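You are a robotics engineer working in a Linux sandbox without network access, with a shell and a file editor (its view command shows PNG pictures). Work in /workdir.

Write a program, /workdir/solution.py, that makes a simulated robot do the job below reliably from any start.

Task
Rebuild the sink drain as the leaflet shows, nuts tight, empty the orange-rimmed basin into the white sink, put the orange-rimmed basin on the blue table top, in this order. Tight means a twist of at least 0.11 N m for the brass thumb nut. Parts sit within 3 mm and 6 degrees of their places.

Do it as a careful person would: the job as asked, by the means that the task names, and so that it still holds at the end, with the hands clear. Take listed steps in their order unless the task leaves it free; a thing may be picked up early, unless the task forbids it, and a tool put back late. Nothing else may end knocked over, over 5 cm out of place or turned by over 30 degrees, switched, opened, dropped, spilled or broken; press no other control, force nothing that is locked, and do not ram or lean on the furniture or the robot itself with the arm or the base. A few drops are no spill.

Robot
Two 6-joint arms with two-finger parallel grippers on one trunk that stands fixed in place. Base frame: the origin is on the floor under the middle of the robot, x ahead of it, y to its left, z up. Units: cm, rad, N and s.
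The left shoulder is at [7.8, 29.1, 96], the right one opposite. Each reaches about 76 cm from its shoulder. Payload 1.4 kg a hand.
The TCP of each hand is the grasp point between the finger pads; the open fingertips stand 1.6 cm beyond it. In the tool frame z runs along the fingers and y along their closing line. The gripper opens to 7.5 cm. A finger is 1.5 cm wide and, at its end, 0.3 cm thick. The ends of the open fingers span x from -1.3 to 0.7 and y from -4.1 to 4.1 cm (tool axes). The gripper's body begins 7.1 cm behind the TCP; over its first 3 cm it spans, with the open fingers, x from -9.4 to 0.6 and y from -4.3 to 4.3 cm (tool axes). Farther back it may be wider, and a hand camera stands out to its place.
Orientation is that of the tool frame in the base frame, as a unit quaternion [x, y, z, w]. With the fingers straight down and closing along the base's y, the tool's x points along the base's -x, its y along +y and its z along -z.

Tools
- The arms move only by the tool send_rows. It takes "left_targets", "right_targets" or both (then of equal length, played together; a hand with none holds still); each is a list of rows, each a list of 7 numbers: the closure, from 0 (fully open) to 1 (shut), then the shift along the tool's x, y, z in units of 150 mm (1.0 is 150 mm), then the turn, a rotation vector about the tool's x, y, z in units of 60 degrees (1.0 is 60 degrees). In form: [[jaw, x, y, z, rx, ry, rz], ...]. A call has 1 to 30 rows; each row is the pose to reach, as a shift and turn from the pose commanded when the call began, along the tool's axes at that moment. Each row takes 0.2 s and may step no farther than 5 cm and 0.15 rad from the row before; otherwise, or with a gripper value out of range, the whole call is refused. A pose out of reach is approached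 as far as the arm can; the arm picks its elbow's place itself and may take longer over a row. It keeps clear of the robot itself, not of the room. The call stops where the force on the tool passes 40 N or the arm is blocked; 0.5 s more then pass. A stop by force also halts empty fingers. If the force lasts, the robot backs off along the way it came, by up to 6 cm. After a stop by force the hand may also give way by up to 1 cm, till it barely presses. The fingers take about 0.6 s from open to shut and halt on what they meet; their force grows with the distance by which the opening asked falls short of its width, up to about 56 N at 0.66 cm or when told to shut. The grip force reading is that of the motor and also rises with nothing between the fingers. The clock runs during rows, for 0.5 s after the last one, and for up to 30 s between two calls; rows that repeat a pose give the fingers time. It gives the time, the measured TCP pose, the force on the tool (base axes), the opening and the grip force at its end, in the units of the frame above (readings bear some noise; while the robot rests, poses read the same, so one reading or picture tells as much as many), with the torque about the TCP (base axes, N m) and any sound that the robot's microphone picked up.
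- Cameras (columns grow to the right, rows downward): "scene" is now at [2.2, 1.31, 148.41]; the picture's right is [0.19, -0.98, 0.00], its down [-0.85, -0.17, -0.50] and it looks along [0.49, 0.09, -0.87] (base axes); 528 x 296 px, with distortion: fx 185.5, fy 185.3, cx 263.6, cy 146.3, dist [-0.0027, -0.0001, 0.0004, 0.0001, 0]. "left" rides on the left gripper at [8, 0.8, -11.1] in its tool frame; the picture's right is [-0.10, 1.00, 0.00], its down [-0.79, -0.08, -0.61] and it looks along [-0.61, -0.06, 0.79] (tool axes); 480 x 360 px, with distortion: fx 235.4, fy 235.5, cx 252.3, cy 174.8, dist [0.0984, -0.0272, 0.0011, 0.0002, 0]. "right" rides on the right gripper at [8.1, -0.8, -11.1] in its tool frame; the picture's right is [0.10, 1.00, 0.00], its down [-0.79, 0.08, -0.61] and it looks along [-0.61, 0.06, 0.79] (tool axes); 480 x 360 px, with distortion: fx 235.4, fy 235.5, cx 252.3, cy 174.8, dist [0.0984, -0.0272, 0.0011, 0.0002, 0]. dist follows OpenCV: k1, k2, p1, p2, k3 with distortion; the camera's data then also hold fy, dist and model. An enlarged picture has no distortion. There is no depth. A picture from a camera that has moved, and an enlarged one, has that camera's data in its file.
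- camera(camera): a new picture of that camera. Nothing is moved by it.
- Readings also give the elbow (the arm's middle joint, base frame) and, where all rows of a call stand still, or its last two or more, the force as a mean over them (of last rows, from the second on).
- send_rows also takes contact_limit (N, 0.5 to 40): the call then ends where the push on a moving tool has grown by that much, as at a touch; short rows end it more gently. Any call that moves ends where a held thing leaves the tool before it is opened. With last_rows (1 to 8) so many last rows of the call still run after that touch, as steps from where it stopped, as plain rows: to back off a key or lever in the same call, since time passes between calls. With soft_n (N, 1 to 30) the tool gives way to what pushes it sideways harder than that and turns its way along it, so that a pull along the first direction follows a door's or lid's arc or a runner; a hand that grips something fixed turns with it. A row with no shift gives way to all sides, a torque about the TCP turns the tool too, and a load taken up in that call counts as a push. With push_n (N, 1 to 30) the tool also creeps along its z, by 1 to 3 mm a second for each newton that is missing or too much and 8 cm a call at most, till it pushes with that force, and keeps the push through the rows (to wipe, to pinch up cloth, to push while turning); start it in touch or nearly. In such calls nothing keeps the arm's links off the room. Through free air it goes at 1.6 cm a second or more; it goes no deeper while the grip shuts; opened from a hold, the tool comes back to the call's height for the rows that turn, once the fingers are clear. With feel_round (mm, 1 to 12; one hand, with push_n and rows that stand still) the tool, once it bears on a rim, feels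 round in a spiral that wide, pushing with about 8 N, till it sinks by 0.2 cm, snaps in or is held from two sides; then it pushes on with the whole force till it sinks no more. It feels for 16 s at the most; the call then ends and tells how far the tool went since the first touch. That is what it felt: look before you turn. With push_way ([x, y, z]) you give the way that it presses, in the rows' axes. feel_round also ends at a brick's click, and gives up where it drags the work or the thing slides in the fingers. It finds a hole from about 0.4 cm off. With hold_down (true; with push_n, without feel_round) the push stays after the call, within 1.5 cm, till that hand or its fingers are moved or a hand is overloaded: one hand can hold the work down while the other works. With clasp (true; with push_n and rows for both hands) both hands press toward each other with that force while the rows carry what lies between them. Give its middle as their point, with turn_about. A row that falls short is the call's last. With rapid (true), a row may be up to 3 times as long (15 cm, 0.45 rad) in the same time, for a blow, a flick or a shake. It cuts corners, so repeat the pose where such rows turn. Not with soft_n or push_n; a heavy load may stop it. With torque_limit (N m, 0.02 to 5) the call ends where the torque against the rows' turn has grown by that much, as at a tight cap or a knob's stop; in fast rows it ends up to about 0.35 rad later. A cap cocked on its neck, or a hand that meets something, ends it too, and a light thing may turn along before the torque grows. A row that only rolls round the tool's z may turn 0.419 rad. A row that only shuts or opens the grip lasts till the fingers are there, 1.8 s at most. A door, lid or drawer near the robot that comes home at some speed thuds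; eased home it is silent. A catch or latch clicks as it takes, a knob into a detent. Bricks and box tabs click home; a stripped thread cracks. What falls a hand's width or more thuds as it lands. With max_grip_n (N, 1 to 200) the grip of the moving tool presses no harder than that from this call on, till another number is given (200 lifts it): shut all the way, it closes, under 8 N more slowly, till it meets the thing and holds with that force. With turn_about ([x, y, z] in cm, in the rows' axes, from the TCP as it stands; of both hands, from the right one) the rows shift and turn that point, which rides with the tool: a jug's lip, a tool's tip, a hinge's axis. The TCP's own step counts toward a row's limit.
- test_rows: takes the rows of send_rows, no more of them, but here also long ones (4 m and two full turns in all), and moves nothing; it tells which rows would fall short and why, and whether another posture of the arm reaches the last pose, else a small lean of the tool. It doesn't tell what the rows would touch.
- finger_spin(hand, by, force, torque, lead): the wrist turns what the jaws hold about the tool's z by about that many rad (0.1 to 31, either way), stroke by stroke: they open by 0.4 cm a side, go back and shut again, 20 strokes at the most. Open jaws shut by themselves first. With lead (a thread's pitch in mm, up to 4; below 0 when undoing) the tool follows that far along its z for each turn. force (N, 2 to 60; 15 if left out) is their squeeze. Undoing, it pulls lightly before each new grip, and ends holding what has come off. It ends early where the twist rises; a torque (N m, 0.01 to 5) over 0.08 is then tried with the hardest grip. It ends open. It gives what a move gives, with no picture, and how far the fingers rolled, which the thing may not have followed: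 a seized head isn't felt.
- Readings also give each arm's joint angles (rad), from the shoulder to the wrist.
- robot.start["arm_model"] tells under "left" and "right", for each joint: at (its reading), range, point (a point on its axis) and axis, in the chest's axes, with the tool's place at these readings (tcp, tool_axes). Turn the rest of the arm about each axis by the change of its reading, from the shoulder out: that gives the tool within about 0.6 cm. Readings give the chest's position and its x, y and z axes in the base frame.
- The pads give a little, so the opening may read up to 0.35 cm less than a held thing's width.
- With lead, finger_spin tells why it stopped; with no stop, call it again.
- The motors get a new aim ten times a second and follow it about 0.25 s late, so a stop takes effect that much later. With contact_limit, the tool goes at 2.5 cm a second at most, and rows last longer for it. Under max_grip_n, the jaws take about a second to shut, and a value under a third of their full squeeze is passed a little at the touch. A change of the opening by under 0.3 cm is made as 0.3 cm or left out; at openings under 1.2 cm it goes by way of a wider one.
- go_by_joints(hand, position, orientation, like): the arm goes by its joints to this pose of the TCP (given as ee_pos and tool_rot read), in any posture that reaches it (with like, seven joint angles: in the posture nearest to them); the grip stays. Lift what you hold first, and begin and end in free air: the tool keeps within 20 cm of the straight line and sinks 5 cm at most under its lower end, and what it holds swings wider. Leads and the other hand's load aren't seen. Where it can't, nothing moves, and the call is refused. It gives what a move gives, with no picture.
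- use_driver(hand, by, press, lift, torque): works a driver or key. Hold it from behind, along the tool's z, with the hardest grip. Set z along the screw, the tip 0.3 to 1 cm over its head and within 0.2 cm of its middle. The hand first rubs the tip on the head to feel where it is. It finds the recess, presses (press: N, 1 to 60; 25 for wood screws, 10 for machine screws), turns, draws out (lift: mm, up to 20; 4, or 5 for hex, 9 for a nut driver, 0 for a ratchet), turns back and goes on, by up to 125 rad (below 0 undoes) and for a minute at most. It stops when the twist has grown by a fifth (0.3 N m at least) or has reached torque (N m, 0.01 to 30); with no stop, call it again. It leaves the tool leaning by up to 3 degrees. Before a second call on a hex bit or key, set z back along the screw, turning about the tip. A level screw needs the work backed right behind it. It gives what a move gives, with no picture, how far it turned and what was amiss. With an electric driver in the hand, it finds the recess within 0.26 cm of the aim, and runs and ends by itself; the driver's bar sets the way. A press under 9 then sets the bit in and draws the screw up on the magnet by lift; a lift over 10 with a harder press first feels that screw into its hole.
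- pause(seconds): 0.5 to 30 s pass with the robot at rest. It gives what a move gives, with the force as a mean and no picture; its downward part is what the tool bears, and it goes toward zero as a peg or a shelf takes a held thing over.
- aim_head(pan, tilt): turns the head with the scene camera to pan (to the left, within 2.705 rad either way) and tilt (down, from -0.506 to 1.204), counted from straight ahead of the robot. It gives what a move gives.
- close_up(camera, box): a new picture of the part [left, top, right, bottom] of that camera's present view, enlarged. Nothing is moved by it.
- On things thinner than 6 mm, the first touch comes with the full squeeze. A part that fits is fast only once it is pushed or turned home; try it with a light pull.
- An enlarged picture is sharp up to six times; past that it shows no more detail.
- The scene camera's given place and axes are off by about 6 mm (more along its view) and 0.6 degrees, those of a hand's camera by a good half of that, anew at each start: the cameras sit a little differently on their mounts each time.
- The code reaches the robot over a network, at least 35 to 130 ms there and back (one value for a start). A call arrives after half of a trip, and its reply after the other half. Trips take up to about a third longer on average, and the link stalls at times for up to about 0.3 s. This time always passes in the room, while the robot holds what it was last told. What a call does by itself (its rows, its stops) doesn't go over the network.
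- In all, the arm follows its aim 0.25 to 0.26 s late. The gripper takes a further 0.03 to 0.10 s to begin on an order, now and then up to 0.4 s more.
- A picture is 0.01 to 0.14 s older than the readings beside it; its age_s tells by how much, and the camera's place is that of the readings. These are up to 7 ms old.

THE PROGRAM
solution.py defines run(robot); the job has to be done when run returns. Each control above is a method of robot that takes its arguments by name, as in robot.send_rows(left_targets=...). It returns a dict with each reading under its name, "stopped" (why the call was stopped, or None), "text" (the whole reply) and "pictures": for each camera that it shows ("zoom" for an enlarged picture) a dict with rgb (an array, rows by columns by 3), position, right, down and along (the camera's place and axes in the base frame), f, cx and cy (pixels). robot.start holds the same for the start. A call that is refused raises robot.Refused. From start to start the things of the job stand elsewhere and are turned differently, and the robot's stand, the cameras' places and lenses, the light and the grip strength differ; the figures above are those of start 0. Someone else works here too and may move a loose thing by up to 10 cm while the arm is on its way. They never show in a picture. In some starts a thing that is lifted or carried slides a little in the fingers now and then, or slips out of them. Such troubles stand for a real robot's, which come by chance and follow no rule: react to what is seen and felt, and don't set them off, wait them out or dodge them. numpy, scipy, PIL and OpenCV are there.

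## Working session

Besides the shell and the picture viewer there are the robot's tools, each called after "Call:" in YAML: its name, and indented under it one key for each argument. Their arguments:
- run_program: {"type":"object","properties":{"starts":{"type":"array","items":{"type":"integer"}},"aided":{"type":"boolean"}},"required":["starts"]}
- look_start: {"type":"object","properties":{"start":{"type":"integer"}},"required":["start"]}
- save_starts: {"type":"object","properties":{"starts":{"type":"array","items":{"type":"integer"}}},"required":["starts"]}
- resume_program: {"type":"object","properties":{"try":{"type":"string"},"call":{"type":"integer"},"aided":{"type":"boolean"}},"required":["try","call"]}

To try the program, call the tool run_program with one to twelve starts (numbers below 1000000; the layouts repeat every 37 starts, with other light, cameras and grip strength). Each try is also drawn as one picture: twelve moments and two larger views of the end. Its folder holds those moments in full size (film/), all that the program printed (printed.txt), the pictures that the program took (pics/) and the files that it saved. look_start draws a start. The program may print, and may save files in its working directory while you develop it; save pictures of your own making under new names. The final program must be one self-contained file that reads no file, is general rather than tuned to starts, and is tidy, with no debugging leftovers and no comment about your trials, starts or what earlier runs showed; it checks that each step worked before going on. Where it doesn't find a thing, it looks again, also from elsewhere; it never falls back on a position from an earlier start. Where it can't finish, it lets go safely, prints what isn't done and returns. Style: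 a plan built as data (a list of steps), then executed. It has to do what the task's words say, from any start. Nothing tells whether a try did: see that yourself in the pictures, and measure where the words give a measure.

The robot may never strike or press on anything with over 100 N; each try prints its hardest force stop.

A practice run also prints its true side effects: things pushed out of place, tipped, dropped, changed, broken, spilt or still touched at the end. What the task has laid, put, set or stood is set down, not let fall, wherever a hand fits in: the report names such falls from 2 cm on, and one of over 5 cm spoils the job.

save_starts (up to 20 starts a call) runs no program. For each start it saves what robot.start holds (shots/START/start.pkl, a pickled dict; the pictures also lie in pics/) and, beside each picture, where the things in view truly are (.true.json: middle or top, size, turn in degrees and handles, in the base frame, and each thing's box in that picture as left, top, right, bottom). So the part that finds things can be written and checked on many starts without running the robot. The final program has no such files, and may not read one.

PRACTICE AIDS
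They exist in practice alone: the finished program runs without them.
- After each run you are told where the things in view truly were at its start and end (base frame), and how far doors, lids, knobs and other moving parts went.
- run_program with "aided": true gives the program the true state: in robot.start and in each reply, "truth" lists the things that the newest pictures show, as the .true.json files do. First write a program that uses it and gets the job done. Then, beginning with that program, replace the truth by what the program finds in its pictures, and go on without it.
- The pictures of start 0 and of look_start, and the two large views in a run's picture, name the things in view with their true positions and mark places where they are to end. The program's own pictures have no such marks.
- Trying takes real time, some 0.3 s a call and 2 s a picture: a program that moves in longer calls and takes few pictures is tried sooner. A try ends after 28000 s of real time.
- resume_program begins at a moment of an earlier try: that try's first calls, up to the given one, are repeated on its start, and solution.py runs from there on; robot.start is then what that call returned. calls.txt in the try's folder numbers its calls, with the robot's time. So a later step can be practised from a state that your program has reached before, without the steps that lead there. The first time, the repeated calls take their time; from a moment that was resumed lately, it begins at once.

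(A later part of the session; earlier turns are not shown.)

Call:
run_program:
  starts: [36,153,154,155,156,157,158,159]

```text
start 36: the program ran to its end; ended at 882 s after 449 calls; force stops 0; side effects: none; picture: runs/067_start36/film.png
truly, at the start (base frame, cm): teal trap cup middle [23.5, 48.6, 76.0], turned -136.0 degrees; orange float ball middle [20.3, 27.7, 75.1], turned 178.0 degrees; black seal ring middle [38.7, 52.8, 74.4], turned -164.0 degrees; blue dip funnel middle [56.2, 27.1, 75.7], turned 178.0 degrees; yellow hair sieve middle [39.6, 22.2, 74.7], turned -126.0 degrees; cream drain grate middle [41.7, 35.8, 75.1], turned 96.0 degrees; brass thumb nut middle [49.5, 41.7, 74.7], turned 0.0 degrees; orange-rimmed basin middle [43.4, -41.1, 79.8], turned 163.0 degrees; blue table top top [52.9, 0.0, 74.0], turned -90.0 degrees; grey ball rest middle [25.9, 33.0, 74.2], turned -90.0 degrees
truly, at the end (base frame, cm): blue dip funnel middle [41.8, -0.1, 64.0], turned 140.0 degrees; yellow hair sieve middle [41.9, -0.1, 65.5], turned -164.0 degrees; cream drain grate middle [41.9, -0.1, 67.5], turned 91.0 degrees; brass thumb nut middle [41.9, 3.9, 67.5], turned -71.0 degrees; brass thumb nut middle [17.9, 31.8, 74.7], turned -2.0 degrees; orange-rimmed basin middle [43.4, -41.1, 79.8], turned 163.0 degrees; blue table top top [52.9, 0.0, 74.0], turned -90.0 degrees; grey ball rest middle [25.9, 33.0, 74.2], turned -90.0 degrees
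Going at it again, as no hand can grip the nut.
Going at it again, as no hand can grip the nut.
Going at it again, as no hand can grip the nut.
Going at it again, as no hand can grip the nut.
Going at it again, as no hand can grip the nut.
Going at it again, as no hand can grip the nut.
Stopped, as no hand can grip the nut.  Not done: put on the second nut and tighten it; empty the basin into the sink; put the basin on the table top; take the hands away.

start 153: the program ran to its end; ended at 1102 s after 538 calls; force stops 0; side effects: none; picture: runs/067_start153/film.png
truly, at the start (base frame, cm): teal trap cup middle [34.7, 16.7, 76.0], turned -156.0 degrees; orange float ball middle [27.0, 5.7, 75.5], turned 153.0 degrees; black seal ring middle [31.8, 34.3, 74.4], turned -16.0 degrees; blue dip funnel middle [60.0, 8.3, 75.7], turned 28.0 degrees; yellow hair sieve middle [43.3, 15.4, 74.7], turned 40.0 degrees; cream drain grate middle [53.9, 32.7, 75.1], turned 134.0 degrees; brass thumb nut middle [62.5, 19.3, 74.7], turned 69.0 degrees; brass thumb nut middle [44.9, 44.2, 74.7], turned -47.0 degrees; orange-rimmed basin middle [45.0, -53.5, 79.8], turned -60.0 degrees; blue table top top [57.9, -10.0, 74.0], turned -90.0 degrees; grey ball rest middle [30.9, 23.0, 74.2], turned -90.0 degrees
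truly, at the end (base frame, cm): teal trap cup middle [46.9, -10.0, 61.3], turned 149.0 degrees; black seal ring middle [46.8, -10.0, 64.5], turned -21.0 degrees; blue dip funnel middle [46.9, -10.1, 64.0], turned 3.0 degrees; yellow hair sieve middle [46.8, -10.1, 65.5], turned 15.0 degrees; cream drain grate middle [46.9, -9.9, 67.5], turned 88.0 degrees; brass thumb nut middle [46.9, -6.1, 67.5], turned 37.0 degrees; brass thumb nut middle [46.9, -13.9, 67.5], turned -130.0 degrees; orange-rimmed basin middle [44.9, -53.9, 79.8], turned -61.0 degrees; blue table top top [57.9, -10.0, 74.0], turned -90.0 degrees; grey ball rest middle [30.9, 23.0, 74.2], turned -90.0 degrees
truly, parts that move: long wall tap lever turns from 0 (shut) to 80 (open) degrees: 0 at the start, 0 to 0 on the way, 0 at the end
Going at it again, as the ring needs another grip.

start 154: the program ran to its end; ended at 1018 s after 510 calls; force stops 0; side effects: none; picture: runs/067_start154/film.png
truly, at the start (base frame, cm): teal trap cup middle [31.9, 49.8, 76.0], turned -86.0 degrees; orange float ball middle [23.9, 38.1, 75.1], turned -13.0 degrees; black seal ring middle [48.7, 24.8, 74.4], turned -86.0 degrees; blue dip funnel middle [40.1, 26.7, 75.7], turned -85.0 degrees; yellow hair sieve middle [35.2, 36.7, 74.7], turned 63.0 degrees; cream drain grate middle [48.1, 38.2, 75.1], turned -27.0 degrees; brass thumb nut middle [25.5, 25.2, 74.7], turned 169.0 degrees; brass thumb nut middle [28.4, 42.3, 74.7], turned 1.0 degrees; orange-rimmed basin middle [46.9, -40.9, 79.8], turned 22.0 degrees; blue table top top [52.9, 0.0, 74.0], turned -90.0 degrees; grey ball rest middle [25.9, 33.0, 74.2], turned -90.0 degrees
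truly, at the end (base frame, cm): teal trap cup middle [41.8, 0.0, 61.3], turned -119.0 degrees; orange float ball middle [41.8, 0.0, 60.8], turned -120.0 degrees; black seal ring middle [41.9, -0.1, 64.5], turned -151.0 degrees; blue dip funnel middle [41.9, -0.2, 64.0], turned -119.0 degrees; yellow hair sieve middle [42.0, -0.1, 65.5], turned 12.0 degrees; cream drain grate middle [41.9, -0.1, 67.5], turned -88.0 degrees; brass thumb nut middle [41.9, 3.9, 67.5], turned 113.0 degrees; brass thumb nut middle [41.9, -3.9, 67.5], turned -124.0 degrees; orange-rimmed basin middle [46.8, -41.2, 79.8], turned 20.0 degrees; blue table top top [52.9, 0.0, 74.0], turned -90.0 degrees; grey ball rest middle [25.9, 33.0, 74.2], turned -90.0 degrees
truly, parts that move: long wall tap lever turns from 0 (shut) to 80 (open) degrees: 0 at the start, 0 to 0 on the way, 0 at the end

start 155: the program ran to its end; ended at 1016 s after 502 calls; force stops 0; side effects: none; picture: runs/067_start155/film.png
truly, at the start (base frame, cm): teal trap cup middle [32.1, 36.2, 76.0], turned 59.0 degrees; orange float ball middle [26.1, 39.7, 75.1], turned -110.0 degrees; black seal ring middle [36.5, 44.6, 74.4], turned -80.0 degrees; blue dip funnel middle [48.6, 17.5, 75.7], turned 158.0 degrees; yellow hair sieve middle [40.2, 27.4, 74.7], turned 62.0 degrees; cream drain grate middle [56.2, 32.9, 75.1], turned 176.0 degrees; brass thumb nut middle [26.4, 27.8, 74.7], turned 163.0 degrees; brass thumb nut middle [34.4, 20.4, 74.7], turned -154.0 degrees; orange-rimmed basin middle [47.0, -46.1, 79.8], turned -157.0 degrees; blue table top top [57.9, -5.0, 74.0], turned -90.0 degrees; grey ball rest middle [30.9, 28.0, 74.2], turned -90.0 degrees
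truly, at the end (base frame, cm): teal trap cup middle [46.9, -5.0, 61.3], turned 27.0 degrees; orange float ball middle [47.0, -4.9, 60.8], turned 155.0 degrees; black seal ring middle [46.8, -5.0, 64.5], turned -158.0 degrees; blue dip funnel middle [46.8, -5.0, 64.0], turned 135.0 degrees; yellow hair sieve middle [46.9, -5.0, 65.5], turned 26.0 degrees; cream drain grate middle [46.9, -5.0, 67.5], turned 89.0 degrees; brass thumb nut middle [46.9, -8.9, 67.5], turned 158.0 degrees; brass thumb nut middle [46.9, -1.1, 67.5], turned 168.0 degrees; orange-rimmed basin middle [47.0, -46.7, 79.8], turned -160.0 degrees; blue table top top [57.9, -5.0, 74.0], turned -90.0 degrees; grey ball rest middle [30.9, 28.0, 74.2], turned -90.0 degrees
truly, parts that move: long wall tap lever turns from 0 (shut) to 80 (open) degrees: 0 at the start, 0 to 0 on the way, 0 at the end

start 156: the program ran to its end; ended at 1011 s after 506 calls; force stops 0; side effects: none; picture: runs/067_start156/film.png
truly, at the start (base frame, cm): teal trap cup middle [39.6, 29.0, 76.0], turned -125.0 degrees; orange float ball middle [35.4, 18.0, 75.1], turned 4.0 degrees; black seal ring middle [26.7, 24.0, 74.4], turned 95.0 degrees; blue dip funnel middle [53.6, 18.7, 75.7], turned -1.0 degrees; yellow hair sieve middle [24.1, 42.1, 74.7], turned 6.0 degrees; cream drain grate middle [40.0, 43.8, 75.1], turned -134.0 degrees; brass thumb nut middle [47.2, 21.2, 74.7], turned 28.0 degrees; brass thumb nut middle [40.2, 23.4, 74.7], turned -88.0 degrees; orange-rimmed basin middle [41.0, -43.5, 79.8], turned -162.0 degrees; blue table top top [52.9, 0.0, 74.0], turned -90.0 degrees; grey ball rest middle [25.9, 33.0, 74.2], turned -90.0 degrees
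truly, at the end (base frame, cm): teal trap cup middle [41.9, -0.1, 61.3], turned -154.0 degrees; orange float ball middle [42.1, 0.1, 60.8], turned 45.0 degrees; black seal ring middle [42.0, 0.2, 64.5], turned 89.0 degrees; blue dip funnel middle [41.9, 0.0, 64.0], turned -28.0 degrees; yellow hair sieve middle [41.8, 0.0, 65.6], turned 0.0 degrees; cream drain grate middle [41.9, -0.1, 67.5], turned 91.0 degrees; brass thumb nut middle [41.9, 3.9, 67.5], turned -31.0 degrees; brass thumb nut middle [41.9, -3.9, 67.5], turned -141.0 degrees; orange-rimmed basin middle [40.2, -44.0, 79.8], turned -165.0 degrees; blue table top top [52.9, 0.0, 74.0], turned -90.0 degrees; grey ball rest middle [25.9, 33.0, 74.2], turned -90.0 degrees
truly, parts that move: long wall tap lever turns from 0 (shut) to 80 (open) degrees: 0 at the start, 0 to 0 on the way, 0 at the end

start 157: the program ran to its end; ended at 1128 s after 549 calls; force stops 0; side effects: none; picture: runs/067_start157/film.png
truly, at the start (base frame, cm): teal trap cup middle [20.7, 32.9, 76.0], turned -152.0 degrees; orange float ball middle [20.3, 12.1, 75.1], turned 147.0 degrees; black seal ring middle [27.4, 11.5, 74.4], turned -89.0 degrees; blue dip funnel middle [45.1, 24.1, 75.7], turned 81.0 degrees; yellow hair sieve middle [40.5, 10.3, 74.7], turned 49.0 degrees; cream drain grate middle [36.8, 36.1, 75.1], turned -108.0 degrees; brass thumb nut middle [25.2, 19.5, 74.7], turned 179.0 degrees; brass thumb nut middle [27.7, 27.3, 74.7], turned 4.0 degrees; orange-rimmed basin middle [43.7, -50.5, 79.8], turned 29.0 degrees; blue table top top [47.9, -10.0, 74.0], turned -90.0 degrees; grey ball rest middle [20.9, 23.0, 74.2], turned -90.0 degrees
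truly, at the end (base frame, cm): teal trap cup middle [36.8, -10.0, 61.3], turned 89.0 degrees; orange float ball middle [36.8, -10.0, 60.8], turned 123.0 degrees; black seal ring middle [36.9, -10.0, 64.5], turned -106.0 degrees; blue dip funnel middle [36.9, -10.0, 64.0], turned 38.0 degrees; yellow hair sieve middle [37.0, -9.9, 65.5], turned 11.0 degrees; cream drain grate middle [36.9, -9.9, 67.5], turned -92.0 degrees; brass thumb nut middle [36.9, -6.1, 67.5], turned 107.0 degrees; brass thumb nut middle [36.9, -13.9, 67.5], turned -16.0 degrees; orange-rimmed basin middle [43.4, -50.9, 79.8], turned 27.0 degrees; blue table top top [47.9, -10.0, 74.0], turned -90.0 degrees; grey ball rest middle [20.9, 23.0, 74.2], turned -90.0 degrees
truly, parts that move: long wall tap lever turns from 0 (shut) to 80 (open) degrees: 0 at the start, 0 to 0 on the way, 0 at the end
Going at it again, as the cup needs another grip.

start 158: the program ran to its end; ended at 987 s after 499 calls; force stops 0; side effects: none; picture: runs/067_start158/film.png
truly, at the start (base frame, cm): teal trap cup middle [28.1, 44.1, 76.0], turned 100.0 degrees; orange float ball middle [35.1, 42.8, 75.1], turned 32.0 degrees; black seal ring middle [35.8, 29.5, 74.4], turned 67.0 degrees; blue dip funnel middle [52.5, 29.6, 75.7], turned 30.0 degrees; yellow hair sieve middle [36.3, 53.8, 74.7], turned -77.0 degrees; cream drain grate middle [53.5, 40.1, 75.1], turned 84.0 degrees; brass thumb nut middle [26.6, 55.2, 74.7], turned 45.0 degrees; brass thumb nut middle [50.3, 49.0, 74.7], turned -25.0 degrees; orange-rimmed basin middle [46.2, -35.4, 79.8], turned -70.0 degrees; blue table top top [52.9, 5.0, 74.0], turned -90.0 degrees; grey ball rest middle [25.9, 38.0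, 74.2], turned -90.0 degrees
truly, at the end (base frame, cm): teal trap cup middle [41.9, 4.9, 61.3], turned 33.0 degrees; orange float ball middle [41.8, 5.0, 60.8], turned 1.0 degrees; black seal ring middle [41.8, 5.0, 64.5], turned 9.0 degrees; blue dip funnel middle [41.8, 5.0, 64.0], turned -4.0 degrees; yellow hair sieve middle [41.9, 4.9, 65.5], turned -161.0 degrees; cream drain grate middle [42.0, 5.1, 67.5], turned 91.0 degrees; brass thumb nut middle [41.9, 1.1, 67.5], turned -72.0 degrees; brass thumb nut middle [41.9, 8.9, 67.5], turned -96.0 degrees; orange-rimmed basin middle [47.2, -35.3, 79.8], turned -69.0 degrees; blue table top top [52.9, 5.0, 74.0], turned -90.0 degrees; grey ball rest middle [25.9, 38.0, 74.2], turned -90.0 degrees

start 159: the program ran to its end; ended at 1232 s after 627 calls; force stops 0; side effects: none; picture: runs/067_start159/film.png
truly, at the start (base frame, cm): teal trap cup middle [32.4, 35.2, 76.0], turned -114.0 degrees; orange float ball middle [21.4, 16.0, 75.1], turned 162.0 degrees; black seal ring middle [50.1, 42.0, 74.4], turned -57.0 degrees; blue dip funnel middle [27.3, 15.8, 75.7], turned 178.0 degrees; yellow hair sieve middle [43.0, 12.1, 74.7], turned 175.0 degrees; cream drain grate middle [49.3, 21.6, 75.1], turned -87.0 degrees; brass thumb nut middle [23.1, 32.2, 74.7], turned 64.0 degrees; brass thumb nut middle [33.9, 19.5, 74.7], turned -109.0 degrees; orange-rimmed basin middle [52.9, -44.6, 79.8], turned 176.0 degrees; blue table top top [52.9, -10.0, 74.0], turned -90.0 degrees; grey ball rest middle [25.9, 23.0, 74.2], turned -90.0 degrees
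truly, at the end (base frame, cm): teal trap cup middle [41.8, -10.1, 61.3], turned -149.0 degrees; black seal ring middle [41.8, -10.1, 64.5], turned -132.0 degrees; blue dip funnel middle [41.9, -9.9, 64.0], turned 153.0 degrees; yellow hair sieve middle [41.9, -10.2, 65.6], turned 176.0 degrees; cream drain grate middle [41.9, -9.9, 67.5], turned -89.0 degrees; brass thumb nut middle [41.9, -13.9, 67.5], turned -161.0 degrees; brass thumb nut middle [41.9, -6.1, 67.5], turned -147.0 degrees; orange-rimmed basin middle [53.2, -45.2, 79.8], turned 172.0 degrees; blue table top top [52.9, -10.0, 74.0], turned -90.0 degrees; grey ball rest middle [25.9, 23.0, 74.2], turned -90.0 degrees
truly, parts that move: long wall tap lever turns from 0 (shut) to 80 (open) degrees: 0 at the start, 0 to 0 on the way, 0 at the end
Going at it again, as the right hand was stopped.
Going at it again, as the nut is not seated.
Going at it again, as the nut slipped out of the fingers.
Going at it again, as the nut does not stand where it was seen.
```

View /workdir/runs/067_start36/film.png

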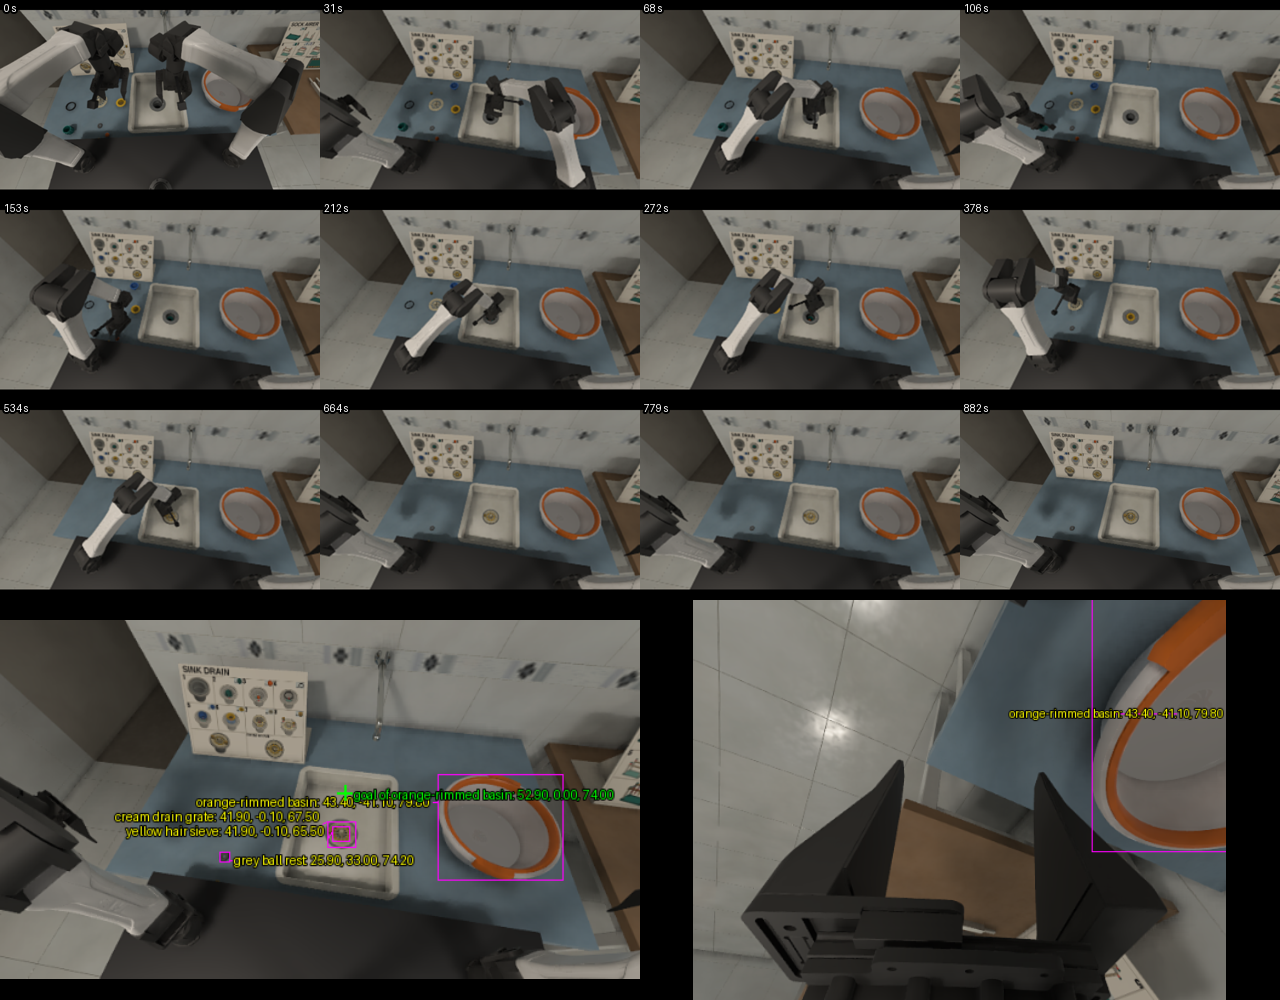

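```bash
cd /workdir; sed -n 1,420p dev/src/e_parts.py
```

```text
# ------------------------------------------------------------------ choosing grips

LEANS = np.r_[-0.35, -0.25, -0.15, np.arange(-0.05, 0.71, 0.05)]
TURNS = np.arange(-1.6, 1.61, 0.2)      # of the hand's heading, from the line of the arm
NEVER = 1000.0


def shown(hand, kind, pose, foot):
    """How far a part lies beyond what the chest hides from the hand's camera at a pose."""
    return past_chest(pose(hand.mount.p), foot) - PARTS[kind].radius


def strain(site, hand, kind, pose, foot):
    """How awkward it is to have the hand at this pose on a part; NEVER if it cannot be there."""
    room = hand.room(pose)
    if room > 0.02:
        room = min(room, hand.room(pose.shifted(UP * (PARTS[kind].height + 2.5))))
    if room <= 0.02:
        return NEVER
    gap = max(PARTS[kind].free_gap, PARTS[kind].grip_gap)
    clear = min(site.clearance(pose, gap, but=foot), site.wrist_clearance(hand, pose))
    if clear < -0.1:
        return NEVER
    eye = pose(hand.mount.p) + UP
    sight = foot + np.linspace(0.15, 0.8, 8)[:, None] * (eye - foot)
    turned = wrap(heading_of(pose) - hand.bearing(foot))
    again = sum(ramp(abs(wrap(heading_of(pose) - heading_of(past))), 0.8, 0.0)
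                for past in hand.failed if level_distance(past.p, foot) < 6.0)
    hidden = 0.6 * ramp(site.off_parts(sight, but=foot), 1.5, -0.5) + ramp(shown(hand, kind, pose, foot), 2.5, 1.5)
    tight = 1.5 * ramp(room, 0.25, 0.02) ** 2 + 2.0 * ramp(clear, 2.0, -0.1) ** 2
    return float(tight + hidden + again + 0.15 * turned ** 2)


def at_studs(site, pose, gap):
    """How awkward it is to have the fingers so near to the drain's studs."""
    return 3.0 * ramp(site.bore_clearance(pose, gap)[1], 0.6, -0.2)


def holding(held, foot, heading):
    """The hand's pose that has a held part upright at a place."""
    R = swing(FINGERS_DOWN @ held.axis, UP) @ FINGERS_DOWN
    R = rot_z(heading - heading_of(Pose(R=R))) @ R
    return Pose(foot - R @ held.p, R)


def headings_at(hand, kind, held, foot, keyed):
    """The headings that a part may be set down with; the grate's holes must meet the studs."""
    if not (keyed and kind == "grate"):
        return hand.bearing(foot) + TURNS
    turned = wrap(np.pi / 2 - (holding(held, foot, 0.0) @ held).yaw - hand.bearing(foot), np.pi)
    return hand.bearing(foot) + np.array([turned, turned - np.copysign(np.pi, turned)])


def way_in(site, hand, kind, held, target):
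    """The best way to put a part in as it is held: its strain, the heading, and the height to let go at."""
    part, best = PARTS[kind], (NEVER, 0.0, 0.0)
    gap = part.grip_gap - 0.45 if part.hollow else 2.4 if kind == "ball" else part.free_gap
    level, least = holding(held, target, hand.bearing(target)), 0.3 if part.back else -0.05
    drop = next((d for d in np.arange(0.1, part.drop + 0.01, 0.1)
                 if site.bore_clearance(level.shifted(UP * (part.seat + d)), gap)[0] > least), None)
    if drop is None:
        return best
    drop = max(drop, 3.0) if kind == "ball" else drop
    for heading in headings_at(hand, kind, held, target, True):
        pose = holding(held, target + UP * (part.seat + drop), heading)
        cost = strain(site, hand, kind, pose, target) + 0.3 * drop
        if cost < best[0] and hand.room(pose.shifted(UP * (3.5 - part.seat - drop))) > 0.02:
            best = min(best, (cost + at_studs(site, pose, gap), heading, part.seat + drop))
    return best


def ball_holds(held):
    """A ball is the same at any lean of the fingers."""
    centre = held(BALL_RADIUS * UP)
    return [Pose(centre, hand_axes(0.0, lean).T) @ Pose(-BALL_RADIUS * UP) for lean in LEANS[4:]]


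def best_grip(site, hand, kind, place, target):
    """The best grip on a part, with which it can be put in if a target is given: its strain, heading and lean."""
    best = (NEVER, 0.0, 0.0)
    for lean in sorted(LEANS, key=lambda lean: abs(lean - 0.35)):
        awkward, onward = 4.0 * (lean - 0.35) ** 2, None
        for heading in hand.bearing(place.p) + TURNS:
            pose = place.with_yaw(0.0) @ grip_pose(kind, heading, lean)
            cost = awkward + strain(site, hand, kind, pose, place.p)
            if cost < best[0] and level_distance(place.p, site.drain) < 7.0:
                cost += at_studs(site, pose, PARTS[kind].free_gap)
            if cost < best[0] and target is not None and kind != "ball":
                if onward is None or kind == "grate":
                    onward = way_in(site, hand, kind, pose.inverse() @ place, target)[0]
                cost += onward
            if cost < best[0]:
                best = (cost, heading, lean)
    return best


def best_hand(site, kind, place, target=None):
    """The hand that grips a part best, and that grip; None if neither can."""
    grips = [(best_grip(site, hand, kind, place, target), hand) for hand in site.hands.values()]
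    grip, hand = min(grips, key=lambda choice: choice[0][0])
    return (hand, grip) if grip[0] < NEVER else None


# ------------------------------------------------------------------ taking a part

def askew(site, kind, foot):
    """Whether a part lies down in the bore, where the fingers can get into it."""
    return PARTS[kind].hollow and level_distance(foot, site.drain) < 1.5 and foot[2] < FLOOR_Z - 0.8


def spot_near(view, kind, foot, reach):
    """Where the picture has a part's colour, within reach of where its foot is thought to be."""
    places = grid(foot[:2] - 12, foot[:2] + 12, foot[2], 0.2)
    spot, score = best_patch(places, patch_scores(view, kind, places) * (level_distance(places, foot) < reach))
    return spot if score > 0.4 else foot


def sight_part(site, hand, kind, place, spread):
    """The pose of a part that stands near a place, from the hand's camera; None if it is not there."""
    part = PARTS[kind]
    if askew(site, kind, place.p):
        return Pose(sight_drain(site, hand, hand.look(drum(site.drain, 6.0, 1.5)), site.drain) + (part.seat + 0.3) * UP)
    view = hand.look(drum(place.p, part.radius + 0.5 + 3 * spread, part.height))
    guess = Pose(spot_near(view, kind, place.p, 3.5), place.R) if spread > 0.5 else place
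    others = [drum_solid(Pose(foot), PARTS[other].radius, PARTS[other].height)
              for other, foot in site.loose if level_distance(foot, place.p) > part.radius + 1.5]
    fits = (fit(view, kind, guess, min(spread, most), tilt, lambda points: ~hidden_by(others, view.camera.p, points))
            for most, tilt in ((0.5, 0.03), (1.0, 0.03), (0.5, 0.2)))
    found = next((one for one in fits if one.good(0.45 if kind in ("ring", "ball") or spread < 0.5 else 0.6)), None)
    if found is None or spread > 0.5 and true_tilt(view, kind, found.pose) > 0:
        return None
    if kind != "grate":
        return found.pose
    holes = find_holes(view, found.pose)
    return None if holes is None else found.pose.with_yaw(holes)


def sight_held(hand, view):
    """Bring up to date how the part sits in the hand.  True if the picture shows it."""
    still, slid = (fit(view, hand.load, view.tool @ hand.held, spread, 1e-3 if hand.load == "ball" else tilt)
                   for spread, tilt in ((0.08, 0.012), (0.5, 0.15)))
    found = slid if slid.support > still.support + 0.15 else still
    if found.good(0.4):
        holes = find_holes(view, found.pose) if hand.load == "grate" else None
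        hand.held = view.tool.inverse() @ (found.pose if holes is None else found.pose.with_yaw(holes))
    return found.good(0.4)


def across(hand, point):
    """The direction in which the arm's first joint moves a point outward."""
    return hand.side * rot_z(hand.bearing(point))[:, 1]


def come_over(site, kind, index, target):
    """Choose a hand and a grip, and bring that hand over a loose part.  Gives them and the part's pose."""
    part, place = PARTS[kind], Pose(site.loose[index][1])
    for _ in range(3):
        choice = best_hand(site, kind, place, target) or best_hand(site, kind, place)
        if choice is None and too_far(place.p):
            draw_nearer(site, kind, index)
            raise Trouble("the %s stood too far away" % kind)
        if choice is None:
            raise Trouble("no hand can grip the %s" % kind)
        hand, (_, heading, lean) = choice
        hand.ask_gap(part.free_gap)
        pose = place.with_yaw(0.0) @ grip_pose(kind, heading, lean)
        pose = site.raised(hand, pose.shifted(across(hand, place.p)), max(place.p[2] + part.height, FLOOR_Z) + 3.2)
        while shown(hand, kind, pose, place.p) < 2.5:
            pose = pose.shifted([0.4, 0.0, 0.2])
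        site.travel(hand, pose)
        seen = sight_part(site, hand, kind, place, 1.0)
        if seen is None:
            if kind in HULLS:
                stand_up(site, kind, index)
            raise Trouble("the %s does not stand where it was seen" % kind)
        site.loose[index] = (kind, seen.p)
        pose = seen.with_yaw(0.0) @ grip_pose(kind, heading, lean)
        cost = strain(site, hand, kind, pose, seen.p)
        if kind == "grate" and abs(wrap(seen.yaw - place.yaw, np.pi)) > 0.1 or cost >= NEVER:
            place = Pose(seen.p, rot_z(seen.yaw))
            continue
        return hand, heading, lean, seen
    raise Trouble("no grip on the %s was found" % kind)


def take(site, kind, index, target):
    """Grip a loose part and lift it.  Gives the hand that has it."""
    part = PARTS[kind]
    hand, heading, lean, place = come_over(site, kind, index, target)

    def grip():
        level = Pose(place.p) if place.tilt < 0.08 else place.with_yaw(0.0)
        return level @ grip_pose(kind, heading, lean)

    top = max(part.height, FLOOR_Z - place.p[2]) - part.ends
    for height, slant in ((2.2, 0.6), (1.4, 0.35), (0.8, 0.15), (0.3, 0.0)):
        hand.creep(grip().shifted(UP * (top + height) + slant * across(hand, place.p)))
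        if height == 0.8 and shown(hand, kind, hand.goal, place.p) > 1.5:
            place = sight_part(site, hand, kind, place, 0.3)
            if place is None:
                raise Trouble("the %s is not where it was seen" % kind)
    for height in np.linspace(top + 0.3, -part.press, int((top + 2 * part.press) / 0.8) + 2)[1:]:
        miss = hand.creep(grip().shifted(UP * height), gain=(0.5, 0.5, 0.3))
    if miss[2] < -0.4 - part.press and not askew(site, kind, place.p):
        raise Trouble("the fingers did not get down to the %s" % kind)
    hand.load, hand.held = kind, hand.pose().inverse() @ place
    hand.held.p[1] = -0.5 * part.height * hand.held.axis[1]
    hand.set_gap(part.grip_gap, max_grip_n=200)
    if not hand.holds():
        raise Trouble("the fingers missed the %s" % kind)
    del site.loose[index]
    lift = max(2.0, FLOOR_Z + 2.0 - place.p[2]) * UP
    hand.move(grip().shifted(lift), 4.0, rest=1)
    if not hand.holds():
        raise Trouble("the %s slipped out of the fingers" % kind)
    sight_held(hand, hand.look(drum(place.p + lift - 0.4 * UP, part.radius + 1.2, part.height)))
    return hand


def free_part(hand):
    """Loosen the fingers, higher up if something is in their way."""
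    part, gaps = PARTS[hand.load], [PARTS[hand.load].free_gap]
    if hand.load == "ball":     # slowly, lest it be flicked away; in the cup the fingers shut again behind it
        gaps = [1.95, 2.35, 1.2 if hand.goal(TIP)[2] < FLOOR_Z - 1.0 else part.free_gap]
    for _ in range(3):
        for gap in gaps:
            hand.set_gap(gap)
        if not hand.holds():
            return
        hand.set_gap(part.grip_gap)
        hand.creep(hand.goal.shifted(0.5 * UP))
    raise Trouble("the fingers do not come free of the %s" % hand.load)


def let_go(site, hand, height):
    """Free the part and draw the fingers up to a height."""
    if hand.load is not None:
        free_part(hand)
    hand.load = None
    site.rise(hand, height)


def set_aside(site, hand, target=None):
    """Stand the held part on the sink's floor, where it can be gripped anew for putting it in."""
    kind, part = hand.load, PARTS[hand.load]
    choices = []
    for angle in np.radians([180, 150, 210, 120, 240, 90, 270, 65]):
        foot = site.drain + (FLANGE_RADIUS + 1.6 + part.radius) * rot_z(angle)[:, 0]
        body = drum(foot, part.radius, part.height)
        if min(site.off_furniture(body), site.off_parts(body) - 1.5) > 1.0:
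            cost, heading = min((strain(site, hand, kind, holding(hand.held, foot, h), foot), h)
                                for h in headings_at(hand, kind, hand.held, foot, False))
            if cost < NEVER:
                yaw = (holding(hand.held, foot, heading) @ hand.held).yaw
                onward = best_hand(site, kind, Pose(foot, rot_z(yaw)), target) if target is not None else None
                choices.append((cost + (20.0 if onward is None else onward[1][0]), heading, foot))
    if not choices:
        raise Trouble("there is no place to set the %s down" % kind)
    _, heading, foot = min(choices, key=lambda choice: choice[0])
    site.travel(hand, holding(hand.held, foot + 2.2 * UP + 0.6 * across(hand, foot), heading))
    sight_held(hand, hand.look(drum(foot + 2.2 * UP, part.radius + 1.8, part.height)))
    for height, slant, gain in ((1.4, 0.3, 0.5), (0.7, 0.1, 0.5), (0.25, 0.0, 0.3), (-0.15, 0.0, 0.0)):
        hand.creep(holding(hand.held, foot + height * UP + slant * across(hand, foot), heading), hand.held.p, gain)
    let_go(site, hand, FLOOR_Z + part.height + 3.0)
    site.loose.append((kind, foot))


# ------------------------------------------------------------------ drawing a far part nearer

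WITHIN_REACH = 58.0     # from an arm's root
SHUT_HAND = np.vstack([finger_points(0.0)[finger_points(0.0)[:, 2] < -1.0], BODY_POINTS * [1, 0.68, 1]])


def too_far(foot):
    return min(level_distance(foot, arm_root(side)) for side in SIDE.values()) > WITHIN_REACH


def free_way(site, hand, kind, foot):
    """How far, up to 12 cm, a part can slide toward an arm before it nears the sink's rim or another part."""
    def clear(length):
        spot = foot - length * rot_z(hand.bearing(foot))[:, 0]
        return min(SINK_INNER[0] - SINK_OUTER[0] - site.in_sink(spot), site.off_parts(spot[None])) - PARTS[kind].radius

    return next((length for length in np.arange(0, 12, 0.5) if clear(length + 0.5) < 1.0), 12.0)


def way_aside(site, hand, kind, foot, side):
    """How far a part must go to the left (side 1) or the right (-1) for its way toward an arm to be free."""
    way = side * rot_z(hand.bearing(foot))[:, 1]
    return next((d for d in np.arange(0, 9, 0.5) if free_way(site, hand, kind, foot + d * way) == 12), 9.0)


def laid_out(site, hand, tip, side, shift):
    """The hand on its side, its shut fingers' ends at a place and free for a shift; None if it cannot be so."""
    def margin(pose):
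        points = np.vstack([pose(SHUT_HAND) + share * shift for share in (0, 0.5, 1)])
        clear = min(site.off_furniture(points), site.off_ground(points), site.off_parts(points))
        return min(hand.room(pose), hand.room(pose.shifted(shift)), (clear - 0.3) / 10, 0.15)

    best = max((Pose(tip, hand_axes(hand.bearing(tip), lean) @ rot_z(1.4 * side)) @ Pose(-TIP)
                for lean in np.arange(0.7, 1.21, 0.025)), key=margin)
    return best if margin(best) > 0.04 else None


def next_stroke(site, hand, kind, foot, side):
    """How the fingers can move a part on: their first pose, their shift, and how far they are pressed down.

    Against its side they push it past what is in its way; hooked over its top they draw it toward the arm.
    """
    part, (out, left, _) = PARTS[kind], rot_z(hand.bearing(foot)).T
    aside, length = way_aside(site, hand, kind, foot, side), min(free_way(site, hand, kind, foot), 4.0)
    flank = foot + 0.55 * UP + 0.6 * out - (part.radius + 1.6) * side * left
    top = foot + (part.height + 0.3) * UP + (0.7 + (0.6 if kind == "grate" else part.radius)) * out
    strokes = [(flank, (aside + 2.2) * side * left, 0.0)] if aside > 0 else []
    strokes += [(top - short * out, -length * out, 1.2) for short in np.arange(0, 2, 0.15) if length > 0]
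    for tip, shift, press in strokes:
        pose = laid_out(site, hand, tip, side, shift)
        if pose is not None and kind != "ball":
            return pose, shift, press
    raise Trouble("no hand reaches the %s" % kind)


def sight_aslant(hand, kind, foot):
    """Where a part is for a low camera: by its edges if it stands upright, else by the middle of its colour."""
    view = hand.look(drum(foot, 5.0, 0.0))
    places = grid(foot[:2] - 7, foot[:2] + 7, foot[2] + PARTS[kind].height / 2, 0.1).reshape(-1, 3)
    weights = looks_like(kind, view.colours_at(places)) * view.sees(places)
    if weights.sum() < 100:
        raise Trouble("the %s is not where it was seen" % kind)
    spot = np.r_[weights @ places[:, :2] / weights.sum(), foot[2]]
    found = fit(view, kind, Pose(spot), 0.5, 0.03)
    return found.pose.p if found.good(0.8) else spot


def draw_nearer(site, kind, index):
    """Move a part that no hand can grip over the table, stroke by stroke, with the ends of the shut fingers."""
    hand, foot = site.hands["left"], site.loose.pop(index)[1]
    inward = -rot_z(hand.bearing(foot))[:, 0]
    side = min((1, -1), key=lambda side: way_aside(site, hand, kind, foot, side))
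    pose = next_stroke(site, hand, kind, foot + 1.5 * inward, side)[0]
    hand.ask_gap(0.0)
    site.travel(hand, pose.shifted(9.0 * inward + 4.5 * UP))
    try:
        for _ in range(16):
            hand.move(pose.shifted(2.0 * inward + 4.5 * UP), 5.0, rest=2)
            foot = sight_aslant(hand, kind, foot)
            if not too_far(foot):
                break
            pose, shift, press = next_stroke(site, hand, kind, foot, side)
            hand.move(pose.shifted(2.8 * UP), 5.0)
            for height in (2.0, 1.4, 0.9, 0.5):
                hand.creep(pose.shifted(height * UP))
            hand.follow([pose.shifted(way - press * UP) for way in (0.0, shift)], 2.0, rest=2)
            hand.move(pose.shifted(shift + 3.0 * UP), 4.0)
            foot = foot + shift / 2
    finally:
        site.loose.insert(index, (kind, foot))
        hand.follow([hand.goal.shifted(2.0 * UP), pose.shifted(9.0 * inward + 4.5 * UP)], 5.0)


# ------------------------------------------------------------------ standing a fallen part up

LEAN_RANGE = (-0.55, 0.72)        # of fingers whose ends are at the table
WAISTS = {"cup": 2.0, "funnel": 3.05, "nut": 0.7}       # how far from its foot a fallen part is gripped


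def resting(kind, R, spot):
    """The pose of a part so turned that rests on the ground, its middle over a spot."""
    return Pose(spot - R @ HULLS[kind].mean(0) * [1, 1, 0] - (HULLS[kind] @ R[2]).min() * UP, R)


def over_ground(pose, spot):
    return pose.shifted(UP * max(0.0, spot[2] + 0.1 - pose(finger_points(4.0))[:, 2].min()))


def sight_fallen(site, kind, spot, pointing):
    """The pose of a part that has fallen over near a spot, or None.

    Where its ends look alike, the one nearer to the given direction is taken for its top.
    """
    view = site.go_above(spot).look(drum(spot, PARTS[kind].radius + 4.0, PARTS[kind].height))
    spot = spot_near(view, kind, spot, 5.0)
    upright = fit(view, kind, Pose(spot), 0.5, 0.03)
    tilt = true_tilt(view, kind, upright.pose) if upright.good() else LYING[kind]
    if tilt != LYING[kind]:
        return resting(kind, rot_y(tilt), upright.pose.p) if tilt > 0 else None
    yaws = [pointing + yaw for yaw in np.arange(-3, 3, 0.4) if kind == "funnel" or abs(yaw) < 1.5]
    ways = [rot_z(yaw) @ rot_y(LYING[kind]) for yaw in yaws] + [rot_y(np.pi)]
    found = max((fit(view, kind, resting(kind, R, spot), 0.5, (0.15, 0.02)) for R in ways), key=lambda one: one.support)
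    return found.pose if found.good(0.5) else None


def turning_grips(hand, kind, place, spot):
    """Grips across a fallen part: the hand's pose, its lean, and the lean that brings the part nearest to upright."""
    pointing = np.arctan2(place.axis[1], place.axis[0])
    ways = [(pointing, place.tilt), (pointing + np.pi, -place.tilt)]
    if place.tilt > 2.5:
        ways = [(heading, tilt) for heading in hand.bearing(spot) + TURNS for tilt in (np.pi, -np.pi)]
    pads = TIP - min(0.9, 0.4 * PARTS[kind].radius) * np.array([0.4, 0.0, 1.0])
    return [(over_ground(Pose(place(WAISTS[kind] * UP), hand_axes(heading, lean)) @ Pose(-pads), spot),
             lean, np.clip(lean + tilt, *LEAN_RANGE))
            for heading, tilt in ways for lean in np.linspace(*LEAN_RANGE, 14)]


def turning_place(site, hand, name, lean):
    """A free spot on the table and a heading at which the hand can lean as asked, and far the other way too."""
    def cost(spot, heading):
        strains = [strain(site, hand, name, over_ground(Pose(spot, hand_axes(heading, one)) @ Pose(-TIP), spot), spot)
                   for one in (lean, *LEAN_RANGE)]
        return strains[0] + np.minimum(strains, 5.0).sum()

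    low = (max(30.0, site.drain[0] - TABLE_FRONT + 10.0), site.drain[1] + SINK_OUTER[1] + 7.0)
    spots = [spot for spot in grid(low, (48.0, site.drain[1] + TABLE_SIDE - 12.0), TABLE_Z, 3.0).reshape(-1, 3)
             if min(site.off_parts(spot[None]), site.off_furniture(spot[None])) > PARTS[name].radius + 3.0]
    return min(((cost(spot, heading), heading, spot) for spot in spots for heading in hand.bearing(spot) + TURNS[2::3]),
               key=lambda choice: choice[0], default=(NEVER, None, None))
```

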